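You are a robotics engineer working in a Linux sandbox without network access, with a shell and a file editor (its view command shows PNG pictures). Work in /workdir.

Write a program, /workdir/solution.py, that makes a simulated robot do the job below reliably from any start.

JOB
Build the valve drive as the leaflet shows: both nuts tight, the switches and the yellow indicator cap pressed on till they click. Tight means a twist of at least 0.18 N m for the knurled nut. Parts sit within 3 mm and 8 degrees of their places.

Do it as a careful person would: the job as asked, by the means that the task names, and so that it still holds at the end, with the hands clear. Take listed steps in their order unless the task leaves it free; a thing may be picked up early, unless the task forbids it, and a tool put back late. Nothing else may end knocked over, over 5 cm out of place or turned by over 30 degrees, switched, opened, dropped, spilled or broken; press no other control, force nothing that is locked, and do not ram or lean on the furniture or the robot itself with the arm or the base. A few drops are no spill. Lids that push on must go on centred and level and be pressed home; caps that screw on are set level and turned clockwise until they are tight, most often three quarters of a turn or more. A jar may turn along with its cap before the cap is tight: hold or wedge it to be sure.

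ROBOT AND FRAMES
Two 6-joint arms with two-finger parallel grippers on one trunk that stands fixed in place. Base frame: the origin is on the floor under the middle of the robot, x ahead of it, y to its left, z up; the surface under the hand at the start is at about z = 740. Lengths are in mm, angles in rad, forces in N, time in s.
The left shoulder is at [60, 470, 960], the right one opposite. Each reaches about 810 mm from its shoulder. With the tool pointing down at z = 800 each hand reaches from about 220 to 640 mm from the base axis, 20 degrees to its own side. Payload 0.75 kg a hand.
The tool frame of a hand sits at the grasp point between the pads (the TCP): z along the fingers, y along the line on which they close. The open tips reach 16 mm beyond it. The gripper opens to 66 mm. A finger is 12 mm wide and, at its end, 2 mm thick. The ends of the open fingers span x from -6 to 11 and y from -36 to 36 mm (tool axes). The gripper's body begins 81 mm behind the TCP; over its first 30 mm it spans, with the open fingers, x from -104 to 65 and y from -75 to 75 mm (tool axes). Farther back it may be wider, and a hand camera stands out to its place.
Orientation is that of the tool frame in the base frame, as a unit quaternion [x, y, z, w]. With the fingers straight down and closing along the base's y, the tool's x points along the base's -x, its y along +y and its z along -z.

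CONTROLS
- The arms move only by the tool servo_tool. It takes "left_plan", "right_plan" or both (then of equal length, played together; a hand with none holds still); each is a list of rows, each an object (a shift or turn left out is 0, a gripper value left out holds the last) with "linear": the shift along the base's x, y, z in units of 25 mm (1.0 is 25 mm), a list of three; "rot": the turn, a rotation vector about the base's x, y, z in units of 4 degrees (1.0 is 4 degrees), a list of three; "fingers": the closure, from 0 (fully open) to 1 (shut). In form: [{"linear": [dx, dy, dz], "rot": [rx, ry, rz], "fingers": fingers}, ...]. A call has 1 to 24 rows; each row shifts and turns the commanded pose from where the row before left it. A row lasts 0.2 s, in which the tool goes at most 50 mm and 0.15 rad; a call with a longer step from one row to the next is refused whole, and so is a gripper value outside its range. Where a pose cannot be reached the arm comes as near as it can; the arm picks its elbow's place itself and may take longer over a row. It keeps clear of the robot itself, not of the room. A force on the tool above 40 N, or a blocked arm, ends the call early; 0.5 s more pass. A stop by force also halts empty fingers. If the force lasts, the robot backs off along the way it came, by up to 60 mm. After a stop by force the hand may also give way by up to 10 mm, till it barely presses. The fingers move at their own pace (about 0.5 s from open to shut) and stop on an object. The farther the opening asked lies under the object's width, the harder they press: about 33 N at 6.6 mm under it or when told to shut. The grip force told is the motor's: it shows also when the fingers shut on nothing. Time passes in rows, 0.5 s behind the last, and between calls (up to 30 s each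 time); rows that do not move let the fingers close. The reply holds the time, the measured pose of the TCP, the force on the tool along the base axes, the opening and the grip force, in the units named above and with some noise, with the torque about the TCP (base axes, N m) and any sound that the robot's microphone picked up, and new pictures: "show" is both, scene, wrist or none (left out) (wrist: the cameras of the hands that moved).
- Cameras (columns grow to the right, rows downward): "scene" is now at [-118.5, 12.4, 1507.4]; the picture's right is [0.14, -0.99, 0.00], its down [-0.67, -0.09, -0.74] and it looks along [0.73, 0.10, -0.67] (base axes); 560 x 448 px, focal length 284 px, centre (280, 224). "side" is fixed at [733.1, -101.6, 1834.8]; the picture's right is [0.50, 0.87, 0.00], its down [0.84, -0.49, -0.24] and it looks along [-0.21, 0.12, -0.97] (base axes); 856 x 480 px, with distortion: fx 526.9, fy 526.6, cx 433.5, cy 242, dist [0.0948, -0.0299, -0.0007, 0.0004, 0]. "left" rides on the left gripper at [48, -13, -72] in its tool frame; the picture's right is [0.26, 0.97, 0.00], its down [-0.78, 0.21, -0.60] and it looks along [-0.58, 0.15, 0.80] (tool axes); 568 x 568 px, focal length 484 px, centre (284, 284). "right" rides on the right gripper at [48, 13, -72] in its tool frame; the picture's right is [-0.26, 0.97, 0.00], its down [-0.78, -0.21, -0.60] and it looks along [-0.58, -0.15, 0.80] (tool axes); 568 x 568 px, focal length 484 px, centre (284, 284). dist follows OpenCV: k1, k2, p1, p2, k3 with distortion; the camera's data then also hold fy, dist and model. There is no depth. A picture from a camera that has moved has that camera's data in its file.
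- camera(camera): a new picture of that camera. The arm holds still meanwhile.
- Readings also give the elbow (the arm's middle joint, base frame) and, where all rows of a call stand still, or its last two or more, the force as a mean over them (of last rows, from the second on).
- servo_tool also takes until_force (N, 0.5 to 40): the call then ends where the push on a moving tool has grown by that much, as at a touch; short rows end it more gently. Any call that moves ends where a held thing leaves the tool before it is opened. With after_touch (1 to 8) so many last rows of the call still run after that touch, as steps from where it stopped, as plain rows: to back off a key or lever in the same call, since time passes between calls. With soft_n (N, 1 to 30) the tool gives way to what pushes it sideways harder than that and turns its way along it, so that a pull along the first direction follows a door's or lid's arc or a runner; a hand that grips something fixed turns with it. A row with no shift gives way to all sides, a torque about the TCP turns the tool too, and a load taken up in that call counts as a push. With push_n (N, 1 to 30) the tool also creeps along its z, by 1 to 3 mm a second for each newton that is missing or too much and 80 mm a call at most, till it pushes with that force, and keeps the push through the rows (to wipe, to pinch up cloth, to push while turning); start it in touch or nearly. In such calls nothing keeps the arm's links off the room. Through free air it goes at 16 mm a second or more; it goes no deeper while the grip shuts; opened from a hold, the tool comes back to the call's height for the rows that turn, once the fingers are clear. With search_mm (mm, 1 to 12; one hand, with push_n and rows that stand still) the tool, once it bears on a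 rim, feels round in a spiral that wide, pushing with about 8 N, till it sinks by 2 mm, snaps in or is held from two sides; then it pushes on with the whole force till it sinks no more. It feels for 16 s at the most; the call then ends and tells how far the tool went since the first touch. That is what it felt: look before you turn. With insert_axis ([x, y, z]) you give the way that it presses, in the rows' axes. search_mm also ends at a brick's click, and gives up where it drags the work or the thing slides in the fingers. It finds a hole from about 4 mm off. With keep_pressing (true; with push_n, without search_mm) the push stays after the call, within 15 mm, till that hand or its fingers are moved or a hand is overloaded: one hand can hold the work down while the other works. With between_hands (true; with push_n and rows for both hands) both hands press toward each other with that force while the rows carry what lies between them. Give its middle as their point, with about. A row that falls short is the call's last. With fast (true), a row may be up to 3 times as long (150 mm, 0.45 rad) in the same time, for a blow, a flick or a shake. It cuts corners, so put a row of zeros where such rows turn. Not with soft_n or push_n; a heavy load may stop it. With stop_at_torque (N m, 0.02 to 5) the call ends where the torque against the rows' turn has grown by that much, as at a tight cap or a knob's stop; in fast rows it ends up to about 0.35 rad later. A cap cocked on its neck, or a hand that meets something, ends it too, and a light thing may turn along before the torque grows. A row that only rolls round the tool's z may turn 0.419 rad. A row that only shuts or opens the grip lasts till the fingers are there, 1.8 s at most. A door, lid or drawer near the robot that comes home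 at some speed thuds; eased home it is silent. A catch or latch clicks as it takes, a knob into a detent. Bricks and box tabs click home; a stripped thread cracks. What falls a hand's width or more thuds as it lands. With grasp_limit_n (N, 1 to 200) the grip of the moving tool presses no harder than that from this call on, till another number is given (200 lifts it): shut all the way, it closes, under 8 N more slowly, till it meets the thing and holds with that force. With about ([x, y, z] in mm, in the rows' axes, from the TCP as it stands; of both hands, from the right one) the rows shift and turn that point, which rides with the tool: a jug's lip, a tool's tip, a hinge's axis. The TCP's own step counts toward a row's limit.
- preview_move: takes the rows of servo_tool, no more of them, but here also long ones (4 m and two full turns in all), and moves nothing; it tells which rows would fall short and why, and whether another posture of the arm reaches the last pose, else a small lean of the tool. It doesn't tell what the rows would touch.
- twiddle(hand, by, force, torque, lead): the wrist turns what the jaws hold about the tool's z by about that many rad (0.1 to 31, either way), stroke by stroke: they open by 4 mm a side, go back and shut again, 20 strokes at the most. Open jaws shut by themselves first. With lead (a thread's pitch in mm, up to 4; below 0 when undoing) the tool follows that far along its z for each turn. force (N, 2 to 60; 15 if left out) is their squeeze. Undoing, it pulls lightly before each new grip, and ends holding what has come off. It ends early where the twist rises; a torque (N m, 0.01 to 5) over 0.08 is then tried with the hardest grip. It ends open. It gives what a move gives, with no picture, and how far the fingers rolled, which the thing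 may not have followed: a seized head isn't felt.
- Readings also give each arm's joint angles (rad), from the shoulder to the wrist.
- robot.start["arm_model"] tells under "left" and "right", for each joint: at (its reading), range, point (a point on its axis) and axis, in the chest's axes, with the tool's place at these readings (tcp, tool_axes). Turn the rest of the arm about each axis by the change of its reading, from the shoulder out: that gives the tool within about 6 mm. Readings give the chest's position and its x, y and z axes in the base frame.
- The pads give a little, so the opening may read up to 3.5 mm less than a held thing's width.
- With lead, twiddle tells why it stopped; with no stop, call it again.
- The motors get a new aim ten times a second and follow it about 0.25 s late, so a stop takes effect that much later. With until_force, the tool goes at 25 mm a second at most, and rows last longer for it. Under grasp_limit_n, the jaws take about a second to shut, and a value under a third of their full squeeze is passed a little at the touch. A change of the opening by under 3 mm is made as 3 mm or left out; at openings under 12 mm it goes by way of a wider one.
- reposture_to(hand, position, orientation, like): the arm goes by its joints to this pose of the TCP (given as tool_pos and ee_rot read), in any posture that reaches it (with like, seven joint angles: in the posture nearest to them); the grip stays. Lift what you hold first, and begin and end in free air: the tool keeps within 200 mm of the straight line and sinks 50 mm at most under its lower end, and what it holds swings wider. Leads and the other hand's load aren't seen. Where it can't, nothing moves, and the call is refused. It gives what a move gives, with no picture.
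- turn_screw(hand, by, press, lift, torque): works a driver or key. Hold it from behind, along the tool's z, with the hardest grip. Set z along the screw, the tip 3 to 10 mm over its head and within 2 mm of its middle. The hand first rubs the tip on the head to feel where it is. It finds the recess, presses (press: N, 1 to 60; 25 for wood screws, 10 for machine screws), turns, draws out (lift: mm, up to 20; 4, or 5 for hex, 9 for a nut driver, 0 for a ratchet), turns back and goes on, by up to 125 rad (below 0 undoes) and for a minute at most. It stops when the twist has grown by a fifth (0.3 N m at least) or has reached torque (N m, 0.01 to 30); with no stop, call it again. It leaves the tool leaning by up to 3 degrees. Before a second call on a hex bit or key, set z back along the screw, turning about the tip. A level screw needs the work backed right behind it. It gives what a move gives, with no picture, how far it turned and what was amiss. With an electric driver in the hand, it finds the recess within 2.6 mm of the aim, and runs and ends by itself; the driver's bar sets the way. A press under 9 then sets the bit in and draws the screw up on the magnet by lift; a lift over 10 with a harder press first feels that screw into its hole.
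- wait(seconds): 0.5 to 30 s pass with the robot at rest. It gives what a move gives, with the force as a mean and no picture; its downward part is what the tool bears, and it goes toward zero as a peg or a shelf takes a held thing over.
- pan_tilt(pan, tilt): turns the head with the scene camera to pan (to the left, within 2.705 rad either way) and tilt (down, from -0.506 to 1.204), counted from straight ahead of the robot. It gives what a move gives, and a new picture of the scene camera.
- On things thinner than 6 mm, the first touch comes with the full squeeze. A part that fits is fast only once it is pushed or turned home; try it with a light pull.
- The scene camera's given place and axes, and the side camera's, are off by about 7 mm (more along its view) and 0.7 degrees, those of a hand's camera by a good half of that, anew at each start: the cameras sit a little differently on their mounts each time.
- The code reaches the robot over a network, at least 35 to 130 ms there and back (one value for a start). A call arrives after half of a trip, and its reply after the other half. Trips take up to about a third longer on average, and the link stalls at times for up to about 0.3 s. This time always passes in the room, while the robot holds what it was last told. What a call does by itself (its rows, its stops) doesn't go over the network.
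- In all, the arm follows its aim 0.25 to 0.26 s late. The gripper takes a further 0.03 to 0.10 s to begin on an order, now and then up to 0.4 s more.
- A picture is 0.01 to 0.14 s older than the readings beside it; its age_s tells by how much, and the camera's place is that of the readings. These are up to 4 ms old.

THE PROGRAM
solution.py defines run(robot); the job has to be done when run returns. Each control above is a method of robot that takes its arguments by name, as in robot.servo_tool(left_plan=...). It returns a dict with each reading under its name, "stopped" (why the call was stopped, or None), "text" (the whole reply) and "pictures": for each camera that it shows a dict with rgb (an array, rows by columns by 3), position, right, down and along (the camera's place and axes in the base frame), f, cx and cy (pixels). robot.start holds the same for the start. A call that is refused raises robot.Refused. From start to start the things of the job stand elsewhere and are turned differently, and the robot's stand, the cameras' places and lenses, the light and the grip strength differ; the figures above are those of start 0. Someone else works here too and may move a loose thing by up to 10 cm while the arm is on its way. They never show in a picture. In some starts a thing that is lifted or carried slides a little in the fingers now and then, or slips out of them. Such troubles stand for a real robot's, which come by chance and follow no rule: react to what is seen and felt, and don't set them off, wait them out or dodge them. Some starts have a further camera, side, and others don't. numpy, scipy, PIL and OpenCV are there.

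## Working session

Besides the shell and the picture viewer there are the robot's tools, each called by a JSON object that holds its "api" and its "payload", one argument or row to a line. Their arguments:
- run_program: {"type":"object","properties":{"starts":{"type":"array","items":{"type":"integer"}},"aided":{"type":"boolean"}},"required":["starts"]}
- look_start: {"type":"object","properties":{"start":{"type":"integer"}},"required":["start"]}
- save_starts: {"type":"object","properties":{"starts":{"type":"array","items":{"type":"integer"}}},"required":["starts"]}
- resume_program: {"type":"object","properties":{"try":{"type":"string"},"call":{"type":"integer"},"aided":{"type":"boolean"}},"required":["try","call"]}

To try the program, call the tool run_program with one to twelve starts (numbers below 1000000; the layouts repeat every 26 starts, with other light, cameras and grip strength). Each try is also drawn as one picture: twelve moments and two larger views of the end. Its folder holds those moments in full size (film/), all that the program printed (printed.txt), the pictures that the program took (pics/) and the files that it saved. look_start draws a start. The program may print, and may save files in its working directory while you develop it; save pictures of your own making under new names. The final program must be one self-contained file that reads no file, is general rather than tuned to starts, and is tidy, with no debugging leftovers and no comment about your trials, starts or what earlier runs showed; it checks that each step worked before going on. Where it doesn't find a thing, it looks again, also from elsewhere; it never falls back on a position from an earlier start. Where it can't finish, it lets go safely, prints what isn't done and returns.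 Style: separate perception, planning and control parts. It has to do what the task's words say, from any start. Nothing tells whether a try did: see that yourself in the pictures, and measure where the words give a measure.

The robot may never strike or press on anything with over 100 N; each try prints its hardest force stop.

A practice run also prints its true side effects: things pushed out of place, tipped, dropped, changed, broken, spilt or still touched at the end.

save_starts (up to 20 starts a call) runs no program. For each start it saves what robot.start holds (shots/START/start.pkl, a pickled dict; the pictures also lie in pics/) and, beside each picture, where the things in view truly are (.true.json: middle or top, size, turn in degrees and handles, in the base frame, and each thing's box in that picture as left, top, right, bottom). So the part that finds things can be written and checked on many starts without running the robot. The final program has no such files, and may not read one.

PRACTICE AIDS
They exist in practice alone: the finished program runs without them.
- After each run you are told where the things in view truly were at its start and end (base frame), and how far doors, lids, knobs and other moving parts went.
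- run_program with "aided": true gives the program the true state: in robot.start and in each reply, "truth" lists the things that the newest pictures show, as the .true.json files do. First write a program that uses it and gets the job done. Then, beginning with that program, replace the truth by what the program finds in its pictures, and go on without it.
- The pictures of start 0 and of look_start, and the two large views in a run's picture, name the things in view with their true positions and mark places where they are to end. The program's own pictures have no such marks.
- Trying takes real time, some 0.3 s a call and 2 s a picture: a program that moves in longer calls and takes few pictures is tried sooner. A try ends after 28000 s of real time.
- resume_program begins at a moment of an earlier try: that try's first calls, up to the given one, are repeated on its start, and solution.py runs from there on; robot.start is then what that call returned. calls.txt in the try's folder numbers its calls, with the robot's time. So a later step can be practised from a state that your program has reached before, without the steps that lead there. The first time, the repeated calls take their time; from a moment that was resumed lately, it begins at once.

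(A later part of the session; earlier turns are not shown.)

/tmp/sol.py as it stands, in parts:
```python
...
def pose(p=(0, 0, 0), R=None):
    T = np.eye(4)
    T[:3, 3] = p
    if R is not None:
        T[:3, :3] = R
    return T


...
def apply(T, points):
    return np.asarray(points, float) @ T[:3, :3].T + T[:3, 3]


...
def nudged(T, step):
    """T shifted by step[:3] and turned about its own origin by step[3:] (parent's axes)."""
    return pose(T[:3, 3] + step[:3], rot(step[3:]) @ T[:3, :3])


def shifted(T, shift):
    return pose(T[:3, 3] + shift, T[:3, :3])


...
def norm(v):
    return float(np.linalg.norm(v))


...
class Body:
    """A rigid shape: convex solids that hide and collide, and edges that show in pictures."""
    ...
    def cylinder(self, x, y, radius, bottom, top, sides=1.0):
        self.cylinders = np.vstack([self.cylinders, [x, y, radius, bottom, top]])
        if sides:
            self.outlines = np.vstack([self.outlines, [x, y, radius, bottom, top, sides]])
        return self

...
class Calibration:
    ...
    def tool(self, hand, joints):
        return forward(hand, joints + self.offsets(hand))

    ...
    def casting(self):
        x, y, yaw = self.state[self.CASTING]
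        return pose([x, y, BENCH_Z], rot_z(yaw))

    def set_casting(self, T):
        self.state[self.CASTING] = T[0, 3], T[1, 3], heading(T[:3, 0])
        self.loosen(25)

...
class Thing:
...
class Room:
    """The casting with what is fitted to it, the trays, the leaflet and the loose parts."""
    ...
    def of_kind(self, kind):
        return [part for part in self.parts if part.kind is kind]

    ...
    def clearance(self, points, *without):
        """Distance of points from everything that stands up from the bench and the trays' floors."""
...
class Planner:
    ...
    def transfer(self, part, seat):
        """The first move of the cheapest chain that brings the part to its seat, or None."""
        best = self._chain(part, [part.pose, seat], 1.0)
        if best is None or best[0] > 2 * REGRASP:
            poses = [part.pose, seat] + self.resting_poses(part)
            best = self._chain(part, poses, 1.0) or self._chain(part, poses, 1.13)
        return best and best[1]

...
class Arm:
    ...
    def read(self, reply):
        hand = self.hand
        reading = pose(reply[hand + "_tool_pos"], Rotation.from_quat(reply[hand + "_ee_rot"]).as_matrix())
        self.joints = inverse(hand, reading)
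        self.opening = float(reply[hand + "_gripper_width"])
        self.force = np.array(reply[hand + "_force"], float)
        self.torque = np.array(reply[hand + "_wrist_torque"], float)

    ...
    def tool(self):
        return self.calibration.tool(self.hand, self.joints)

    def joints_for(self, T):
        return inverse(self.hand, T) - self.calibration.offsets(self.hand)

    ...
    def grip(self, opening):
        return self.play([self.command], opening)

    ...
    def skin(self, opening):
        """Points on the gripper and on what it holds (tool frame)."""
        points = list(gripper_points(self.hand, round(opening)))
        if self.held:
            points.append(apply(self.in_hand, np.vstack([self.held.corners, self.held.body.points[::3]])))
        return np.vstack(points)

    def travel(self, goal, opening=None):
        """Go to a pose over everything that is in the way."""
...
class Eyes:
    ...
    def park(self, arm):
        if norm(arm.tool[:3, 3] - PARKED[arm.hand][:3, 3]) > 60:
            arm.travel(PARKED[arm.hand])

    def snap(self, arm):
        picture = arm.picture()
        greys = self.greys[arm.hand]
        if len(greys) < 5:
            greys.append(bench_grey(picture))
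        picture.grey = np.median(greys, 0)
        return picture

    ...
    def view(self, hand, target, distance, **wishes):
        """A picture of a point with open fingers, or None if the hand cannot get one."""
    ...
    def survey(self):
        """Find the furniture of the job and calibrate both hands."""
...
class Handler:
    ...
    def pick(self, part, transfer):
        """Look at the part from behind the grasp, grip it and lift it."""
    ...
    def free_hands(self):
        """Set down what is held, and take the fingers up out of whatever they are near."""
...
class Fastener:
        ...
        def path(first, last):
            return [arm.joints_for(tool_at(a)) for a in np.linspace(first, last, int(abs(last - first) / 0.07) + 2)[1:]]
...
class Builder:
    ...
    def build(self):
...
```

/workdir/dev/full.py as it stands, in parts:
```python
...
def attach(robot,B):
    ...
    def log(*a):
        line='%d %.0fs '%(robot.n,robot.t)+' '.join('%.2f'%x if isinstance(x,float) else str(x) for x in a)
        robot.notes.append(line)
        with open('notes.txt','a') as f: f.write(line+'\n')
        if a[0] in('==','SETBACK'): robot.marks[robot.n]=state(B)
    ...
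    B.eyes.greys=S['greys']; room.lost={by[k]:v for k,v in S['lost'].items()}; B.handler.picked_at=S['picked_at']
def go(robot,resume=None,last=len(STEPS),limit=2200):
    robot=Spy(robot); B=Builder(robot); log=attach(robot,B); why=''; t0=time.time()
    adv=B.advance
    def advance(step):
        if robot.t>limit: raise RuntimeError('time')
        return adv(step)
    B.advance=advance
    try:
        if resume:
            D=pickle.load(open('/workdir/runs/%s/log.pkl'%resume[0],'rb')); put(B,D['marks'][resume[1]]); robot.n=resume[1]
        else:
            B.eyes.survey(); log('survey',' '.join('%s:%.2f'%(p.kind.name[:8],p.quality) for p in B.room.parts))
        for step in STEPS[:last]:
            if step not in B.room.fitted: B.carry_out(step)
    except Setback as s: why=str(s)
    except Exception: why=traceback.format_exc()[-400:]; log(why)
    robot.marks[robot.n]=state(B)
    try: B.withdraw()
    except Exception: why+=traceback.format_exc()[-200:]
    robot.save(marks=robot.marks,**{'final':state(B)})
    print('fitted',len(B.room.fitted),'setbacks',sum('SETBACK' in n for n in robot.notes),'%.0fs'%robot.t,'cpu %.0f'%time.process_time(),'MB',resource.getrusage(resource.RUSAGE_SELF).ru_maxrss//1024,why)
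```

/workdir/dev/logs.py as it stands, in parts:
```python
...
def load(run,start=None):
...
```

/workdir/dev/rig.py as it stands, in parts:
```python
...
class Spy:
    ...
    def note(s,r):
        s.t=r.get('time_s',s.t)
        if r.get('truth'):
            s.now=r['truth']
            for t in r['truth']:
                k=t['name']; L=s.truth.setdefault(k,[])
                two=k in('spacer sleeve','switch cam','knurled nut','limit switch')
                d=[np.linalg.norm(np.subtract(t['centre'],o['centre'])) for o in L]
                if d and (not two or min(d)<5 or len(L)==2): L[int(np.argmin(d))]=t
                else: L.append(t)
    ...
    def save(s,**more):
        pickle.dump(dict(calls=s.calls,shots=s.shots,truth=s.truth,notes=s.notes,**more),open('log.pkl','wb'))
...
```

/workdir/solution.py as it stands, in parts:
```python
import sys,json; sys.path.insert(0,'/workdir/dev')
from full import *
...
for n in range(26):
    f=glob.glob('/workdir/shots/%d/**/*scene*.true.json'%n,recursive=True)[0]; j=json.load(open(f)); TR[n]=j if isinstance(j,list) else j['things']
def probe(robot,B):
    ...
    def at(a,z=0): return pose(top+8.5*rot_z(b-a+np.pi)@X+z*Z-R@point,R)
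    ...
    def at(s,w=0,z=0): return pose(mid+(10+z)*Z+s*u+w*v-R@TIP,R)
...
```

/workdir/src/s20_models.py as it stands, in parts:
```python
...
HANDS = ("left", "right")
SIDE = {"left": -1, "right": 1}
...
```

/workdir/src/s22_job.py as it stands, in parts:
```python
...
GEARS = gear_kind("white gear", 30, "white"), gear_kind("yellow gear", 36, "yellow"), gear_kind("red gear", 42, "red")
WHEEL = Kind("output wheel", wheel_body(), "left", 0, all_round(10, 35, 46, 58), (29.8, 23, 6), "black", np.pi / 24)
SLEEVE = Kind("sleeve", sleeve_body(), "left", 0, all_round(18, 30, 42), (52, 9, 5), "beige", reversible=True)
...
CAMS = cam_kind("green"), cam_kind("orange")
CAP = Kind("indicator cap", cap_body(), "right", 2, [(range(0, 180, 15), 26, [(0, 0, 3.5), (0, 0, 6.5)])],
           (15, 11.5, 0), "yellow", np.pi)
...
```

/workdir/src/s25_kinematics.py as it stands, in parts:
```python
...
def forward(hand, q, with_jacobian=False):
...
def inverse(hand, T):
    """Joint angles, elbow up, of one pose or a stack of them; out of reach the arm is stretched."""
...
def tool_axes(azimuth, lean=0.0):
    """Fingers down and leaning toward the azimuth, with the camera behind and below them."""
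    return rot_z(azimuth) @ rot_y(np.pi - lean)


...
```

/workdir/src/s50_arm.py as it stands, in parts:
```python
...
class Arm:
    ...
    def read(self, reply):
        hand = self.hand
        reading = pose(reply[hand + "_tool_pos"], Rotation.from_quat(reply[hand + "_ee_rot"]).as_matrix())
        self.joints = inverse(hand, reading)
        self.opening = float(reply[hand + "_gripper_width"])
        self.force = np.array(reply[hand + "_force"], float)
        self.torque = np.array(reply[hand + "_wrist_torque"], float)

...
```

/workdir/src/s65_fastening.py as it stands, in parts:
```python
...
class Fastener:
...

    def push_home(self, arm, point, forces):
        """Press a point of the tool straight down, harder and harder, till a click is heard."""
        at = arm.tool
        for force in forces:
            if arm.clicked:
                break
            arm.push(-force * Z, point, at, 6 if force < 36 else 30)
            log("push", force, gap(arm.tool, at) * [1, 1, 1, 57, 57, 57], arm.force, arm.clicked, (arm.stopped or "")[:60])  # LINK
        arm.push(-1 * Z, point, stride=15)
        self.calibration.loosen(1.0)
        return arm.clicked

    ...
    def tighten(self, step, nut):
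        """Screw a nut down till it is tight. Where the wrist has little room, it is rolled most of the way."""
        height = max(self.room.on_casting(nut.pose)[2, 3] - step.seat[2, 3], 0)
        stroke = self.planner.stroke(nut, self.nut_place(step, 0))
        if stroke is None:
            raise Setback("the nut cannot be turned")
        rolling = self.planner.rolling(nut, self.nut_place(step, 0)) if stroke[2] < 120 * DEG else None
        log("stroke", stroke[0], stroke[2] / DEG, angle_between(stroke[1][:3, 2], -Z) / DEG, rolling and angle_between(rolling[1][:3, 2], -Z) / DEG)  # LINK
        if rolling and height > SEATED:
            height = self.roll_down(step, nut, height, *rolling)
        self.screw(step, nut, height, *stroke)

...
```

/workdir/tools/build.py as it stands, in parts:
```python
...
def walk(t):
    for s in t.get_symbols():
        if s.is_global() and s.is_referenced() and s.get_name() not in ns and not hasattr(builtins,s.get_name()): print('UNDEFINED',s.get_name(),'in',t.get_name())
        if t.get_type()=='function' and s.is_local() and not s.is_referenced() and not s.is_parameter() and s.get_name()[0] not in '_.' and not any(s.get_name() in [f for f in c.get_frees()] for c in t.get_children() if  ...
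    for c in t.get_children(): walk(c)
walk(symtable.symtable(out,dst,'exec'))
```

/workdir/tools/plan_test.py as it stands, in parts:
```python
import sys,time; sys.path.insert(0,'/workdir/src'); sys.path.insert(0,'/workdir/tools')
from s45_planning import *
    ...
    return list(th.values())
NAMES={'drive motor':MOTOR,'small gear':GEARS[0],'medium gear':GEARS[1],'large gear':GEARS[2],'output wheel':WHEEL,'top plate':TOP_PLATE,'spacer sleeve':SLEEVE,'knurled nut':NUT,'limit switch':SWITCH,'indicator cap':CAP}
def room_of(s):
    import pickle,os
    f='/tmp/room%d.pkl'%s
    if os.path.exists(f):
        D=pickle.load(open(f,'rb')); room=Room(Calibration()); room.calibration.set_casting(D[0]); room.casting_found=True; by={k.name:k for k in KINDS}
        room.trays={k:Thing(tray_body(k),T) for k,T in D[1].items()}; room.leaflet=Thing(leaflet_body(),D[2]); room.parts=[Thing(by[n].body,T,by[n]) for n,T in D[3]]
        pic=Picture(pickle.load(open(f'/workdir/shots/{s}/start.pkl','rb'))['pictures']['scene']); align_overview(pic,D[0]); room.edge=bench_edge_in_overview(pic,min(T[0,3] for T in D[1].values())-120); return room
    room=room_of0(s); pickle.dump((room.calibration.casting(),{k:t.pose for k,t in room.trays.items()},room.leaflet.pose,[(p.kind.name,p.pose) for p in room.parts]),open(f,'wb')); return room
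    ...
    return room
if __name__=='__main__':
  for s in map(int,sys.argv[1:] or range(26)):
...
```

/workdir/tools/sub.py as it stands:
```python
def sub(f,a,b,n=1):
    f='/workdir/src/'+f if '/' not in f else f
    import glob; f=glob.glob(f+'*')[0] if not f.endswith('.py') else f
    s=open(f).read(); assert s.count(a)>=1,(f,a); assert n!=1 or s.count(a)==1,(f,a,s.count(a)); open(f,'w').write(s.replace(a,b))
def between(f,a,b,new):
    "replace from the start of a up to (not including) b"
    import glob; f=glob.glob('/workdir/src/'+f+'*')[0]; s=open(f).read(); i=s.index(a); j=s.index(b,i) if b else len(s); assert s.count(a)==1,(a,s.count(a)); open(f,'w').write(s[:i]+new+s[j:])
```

```bash
cd /workdir; python3 - <<'E'
import sys; sys.path.insert(0,'/workdir/tools')
from sub import *
s=open('/workdir/tools/build.py').read()
i=s.index("        if s.is_global()"); j=s.index("    for c in t.get_children(): walk(c)")
s=s[:i]+"        if t.get_name()!='top' and s.is_global() and s.is_referenced() and s.get_name() not in ns and not hasattr(builtins,s.get_name()): print('UNDEFINED',s.get_name(),'in',t.get_name())\n"+s[j:]
open('/workdir/tools/build.py','w').write(s)
sub('/workdir/dev/full.py',"        if robot.t>limit: raise RuntimeError('time')\n","""        if robot.t>limit: raise RuntimeError('time')
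        last=[n.split('SETBACK')[1] for n in robot.notes[max(i for i,n in enumerate(robot.notes) if ' == ' in n):] if 'SETBACK' in n]
        if len(last)>4 or sum('not found' in n for n in last): raise RuntimeError('setbacks')
""")
sub('/workdir/dev/full.py',"limit=2200):\n    robot=Spy(robot)","limit=1500):\n    robot=Spy(robot)")
sub('/workdir/dev/full.py',"why=traceback.format_exc()[-400:]; log(why)","why=traceback.format_exc(); log(why); why=why[-300:] if 'RuntimeError' not in why else why[-25:]")
E
cat > dev/exp_drop.py <<'E'
import sys,json; sys.path.insert(0,'/workdir/dev')
from full import *
def layout(robot):
    c=[t for t in robot.start['truth'] if 'casting' in t['name']][0]['centre']; best=None
    for n in range(26):
        j=json.load(open(glob.glob('/workdir/shots/%d/**/*scene*.true.json'%n,recursive=True)[0]))
        for t in (j if isinstance(j,list) else j['things']):
            if 'casting' in t['name']:
                d=norm(np.subtract(t['centre'],c)); best=min(best or (d,n),(d,n))
    return best[1]
def drops(robot,n):
    robot=Spy(robot); B=Builder(robot); log=attach(robot,B); rng=np.random.default_rng(n); room=B.room
    try:
        B.eyes.survey()
        for step in STEPS:
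            if step.kind is TOP_PLATE or robot.t>1100: continue
            try:
                B.handler.free_hands(); parts=room.of_kind(step.kind)
                if not parts: continue
                part=parts[0]; tr=B.planner.transfer(part,room.calibration.casting()@step.rest)
                if not tr: continue
                log('==',step.kind.name); arm=B.handler.pick(part,tr)
                a=arm.joints; goal=tr.goal@tr.grasp; b=arm.joints_for(shifted(goal,(BENCH_Z+125-tr.goal[2,3])*Z)) 
                s=rng.choice([0.05,0.3,0.55,1.0]); T=arm.calibration.tool(arm.hand,a+s*(b-a))
                for up in (0,20,40,60,90):
                    if room.clearance(apply(shifted(T,up*Z),arm.skin(arm.opening)),part).min()>12: break
                arm.travel(shifted(T,up*Z)); at=part.middle; arm.held=None; room.parts.remove(part)
                arm.grip(arm.width+14); arm.grip(66); robot.tag='drop '+step.kind.name; B.eyes.snap(arm)
                name=[k for k,v in {'drive motor':[MOTOR],'small gear':GEARS[:1],'medium gear':GEARS[1:2],'large gear':GEARS[2:],'output wheel':[WHEEL],'spacer sleeve':[SLEEVE],'knurled nut':[NUT],'limit switch':[SWITCH],'indicator cap':[CAP],'switch cam':CAMS}.items() if step.kind in v][0]
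                B.eyes.view(arm.hand,np.r_[at[:2],BENCH_Z],310,lowest=BENCH_Z+130)
                known=[p.middle for p in room.parts]+DONE
                new=[t for t in robot.now if t['name']==name and all(norm(np.subtract(t['centre'],k))>9 for k in known)]
                log('dropped',s,at,[(t['centre'],t['tilt']) for t in new])
                if new:
                    c=np.array(min(new,key=lambda t:norm(np.subtract(t['centre'],at)))['centre'],float); DONE.append(c)
                    B.eyes.view(arm.hand,c,150,lean=15*DEG,turn=.4,lowest=max(BENCH_Z+45,c[2]+35))
                    ghost=Thing(Body().cylinder(0,0,step.kind.radius+3,0,max(step.kind.height*.6,c[2]-BENCH_Z+12),0),pose([*c[:2],BENCH_Z])); ghost.kind=None; GH.append(ghost)
                    room.things=lambda f=Room.things: f(room)+GH
                robot.tag=''
            except Setback as s: log('SETBACK',str(s))
    except Exception: print(traceback.format_exc()[-500:])
    robot.save(); print('drops',sum('dropped' in n for n in robot.notes),'%.0fs'%robot.t)
DONE=[]; GH=[]
def run(robot):
    n=layout(robot)
    drops(robot,n) if n in (0,3,7,16) else go(robot)
E
cp dev/exp_drop.py solution.py; python3 -c "import solution"; rm -rf /tmp/src_025; cp -r src /tmp/src_025; (for i in $(seq 1 200); do free -m | awk '/Mem/{print $3}'; sleep 30; done > /tmp/mem.txt 2>&1 &)
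```

```text
(no output)
```

```bash
cd /workdir; cat > tools/mock.py <<'E'
"mock.py layouts: runs the control flow on an ideal arm with stubbed perception"
import sys; sys.path.insert(0,'/workdir/tools'); sys.path.insert(0,'/workdir/dev')
from plan_test import room_of
from rig import *
class Mock:
    class Refused(Exception): pass
    def __init__(s):
        s.cmd={h:pose([330,-170*SIDE[h],1030],tool_axes(0)) for h in HANDS}; s.open={h:66. for h in HANDS}; s.t=0; s.B=None; s.start=s.reply(); s.turns={}
    def reply(s,stopped=None,heard=None):
        r=dict(stopped=stopped,text='',heard=heard,time_s=s.t)
        for h in HANDS:
            q=inverse(h,s.cmd[h]); p=q
            for _ in range(3): p=q-lag_of(p)[0]
            T=forward(h,p); r.update({h+'_tool_pos':T[:3,3],h+'_ee_rot':Rotation.from_matrix(T[:3,:3]).as_quat(),h+'_gripper_width':s.open[h],h+'_force':[0,0,0],h+'_wrist_torque':[0,0,0]})
        return r
    def servo_tool(s,stop_at_torque=None,fast=False,**plans):
        (k,rows),=plans.items(); h=k[:-5]; s.t+=.2*len(rows)+.6; stopped=None
        for r in rows:
            st=np.r_[np.array(r['linear'])*25,np.array(r['rot'])*4*DEG]
            if norm(st[:3])>50*(1+2*fast) or norm(st[3:])>.15*(1+2*fast): raise s.Refused('long row')
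            s.cmd[h]=nudged(s.cmd[h],st)
            if 'fingers' in r:
                s.open[h]=66*(1-r['fingers']); f=sys._getframe()
                while f and r['fingers']==1:
                    if f.f_code.co_name=='pick': s.open[h]=f.f_locals['width']-1
                    if f.f_code.co_name=='screw': s.open[h]=24.5
                    f=f.f_back
        if stop_at_torque:
            f=sys._getframe()
            while f.f_code.co_name!='screw': f=f.f_back
            if f.f_locals['height']<=0: stopped='the torque grew'
        return s.reply(stopped,'snap' if any(x.function=='push_home' for x in __import__('inspect').stack(0)) else None)
    def reposture_to(s,hand,position,orientation,like): s.t+=1; s.cmd[hand]=pose(position,Rotation.from_quat(orientation).as_matrix()); return s.reply()
import s25_kinematics as K, s50_arm
_lag=K.lag_of
def lag_of(q): return _lag(q)[0],np.full(6,1e-4)
s50_arm.lag_of=lag_of
for n in map(int,sys.argv[1:] or range(26)):
    r=Mock(); B=Builder(r); room=room_of(n); B.room.__dict__.update({k:v for k,v in room.__dict__.items() if k!='calibration'}); B.room.calibration.set_casting(room.calibration.casting())
    notes=[]
    for m in list(sys.modules.values()):
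        if getattr(m,'__name__','')[:1]=='s' and m.__name__[1:3].isdigit(): m.log=lambda *a: notes.append(a)
    E=B.eyes; E.survey=lambda:[E.park(a) for a in B.arms.values()]; E.snap=lambda arm:None; E.inspect=lambda a,p:True; E.check_hold=lambda a,p:True; E.learn_casting=lambda p:True; E.find=lambda k:False
    def seen(pic,part,exp): part.pose=B.room.calibration.casting()@exp; return True
    E.seen_on_casting=seen; B.handler.height=lambda arm,f=B.handler.height:f(arm)
    t0=time.process_time(); print(n,end=' '); B.build()
    print('   %.0fs cpu %.0f'%(r.t,time.process_time()-t0),'moves',sum(a[0]=='transfer' for a in notes),[tuple(round(x) if isinstance(x,float) else x for x in a[1:]) for a in notes if a[0]=='stroke'],sorted({a[1] for a in notes if a[0]=='SETBACK'}),flush=True)
E
(python3 tools/mock.py 0 2 4 6 8 10 12 14 16 18 20 22 24 > /tmp/p1.txt 2>&1 & python3 tools/mock.py 1 3 5 7 9 11 13 15 17 19 21 23 25 > /tmp/p2.txt 2>&1; wait); cat /tmp/p1.txt /tmp/p2.txt | cut -c1-260
```

```text
0 The valve drive is built.
   632s cpu 12 moves 15 [('right', 297, 0, None), ('left', 93, 40, 48)] []
2 The valve drive is built.
   733s cpu 23 moves 19 [('left', 297, 0, None), ('left', 297, 0, None)] []
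4 The valve drive is built.
   785s cpu 13 moves 18 [('right', 297, 0, None), ('left', 24, 52, 52)] []
6 The valve drive is built.
   865s cpu 25 moves 23 [('right', 96, 44, 48), ('left', 162, 12, None)] []
8 Stopped: the switch was not found
Not done: switch, green cam, orange cam, indicator cap
   597s cpu 16 moves 13 [('left', 111, 36, 48), ('left', 297, 0, None)] ['no hand can bring the switch to its seat', 'the switch was not found']
10 The valve drive is built.
   665s cpu 9 moves 17 [('left', 297, 0, None), ('right', 297, 0, None)] []
12 The valve drive is built.
   915s cpu 24 moves 21 [('left', 297, 0, None), ('left', 126, 28, None)] []
14 The valve drive is built.
   803s cpu 20 moves 22 [('left', 297, 0, None), ('left', 57, 40, 44)] []
16 The valve drive is built.
   723s cpu 16 moves 19 [('left', 93, 40, 44), ('left', 297, 0, None)] []
18 The valve drive is built.
   1007s cpu 25 moves 20 [('right', 138, 32, None), ('left', 12, 56, 60)] []
20 The valve drive is built.
   642s cpu 11 moves 15 [('right', 111, 40, 48), ('right', 297, 0, None)] []
22 The valve drive is built.
   692s cpu 16 moves 18 [('right', 297, 0, None), ('right', 51, 44, 44)] []
24 The valve drive is built.
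   856s cpu 15 moves 20 [('right', 153, 20, None), ('right', 297, 0, None)] []
1 Stopped: the green cam was not found
Not done: green cam, orange cam, indicator cap
   589s cpu 16 moves 12 [('left', 111, 40, 52), ('left', 297, 0, None)] ['no hand can bring the green cam to its seat', 'the green cam was not found']
3 The valve drive is built.
   717s cpu 20 moves 19 [('left', 297, 0, None), ('right', 102, 40, 44)] []
5 The valve drive is built.
   705s cpu 17 moves 18 [('left', 297, 0, None), ('left', 72, 40, 44)] []
7 The valve drive is built.
   811s cpu 15 moves 23 [('right', 75, 44, 44), ('right', 297, 0, None)] []
9 The valve drive is built.
   795s cpu 15 moves 19 [('left', 297, 0, None), ('left', 168, 12, None)] []
11 The valve drive is built.
   887s cpu 19 moves 20 [('left', 297, 0, None), ('left', 147, 16, None)] []
13 The valve drive is built.
   830s cpu 14 moves 22 [('left', 93, 40, 48), ('left', 297, 0, None)] []
15 The valve drive is built.
   692s cpu 10 moves 18 [('left', 75, 48, 48), ('right', 297, 0, None)] []
17 Stopped: the switch was not found
Not done: switch, green cam, orange cam, indicator cap
   544s cpu 15 moves 12 [('left', 297, 0, None), ('right', 66, 40, 52)] ['no hand can bring the switch to its seat', 'the switch was not found']
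19 The valve drive is built.
   961s cpu 29 moves 22 [('right', 297, 0, None), ('left', 120, 32, None)] []
21 The valve drive is built.
   889s cpu 23 moves 21 [('left', 141, 24, None), ('left', 297, 0, None)] []
23 Stopped: the orange cam was not found
Not done: orange cam, indicator cap
   752s cpu 21 moves 15 [('left', 297, 0, None), ('left', 144, 20, None)] ['no hand can bring the orange cam to its seat', 'the orange cam was not found']
25 The valve drive is built.
   815s cpu 21 moves 21 [('left', 297, 0, None), ('left', 297, 0, None)] []
```

```bash
cd /workdir; python3 - <<'E'
import sys; sys.path.insert(0,'/workdir/tools')
from sub import *
sub('s65','stroke[2] < 120 * DEG','stroke[2] < np.pi')
E
```

```text
(no output)
```

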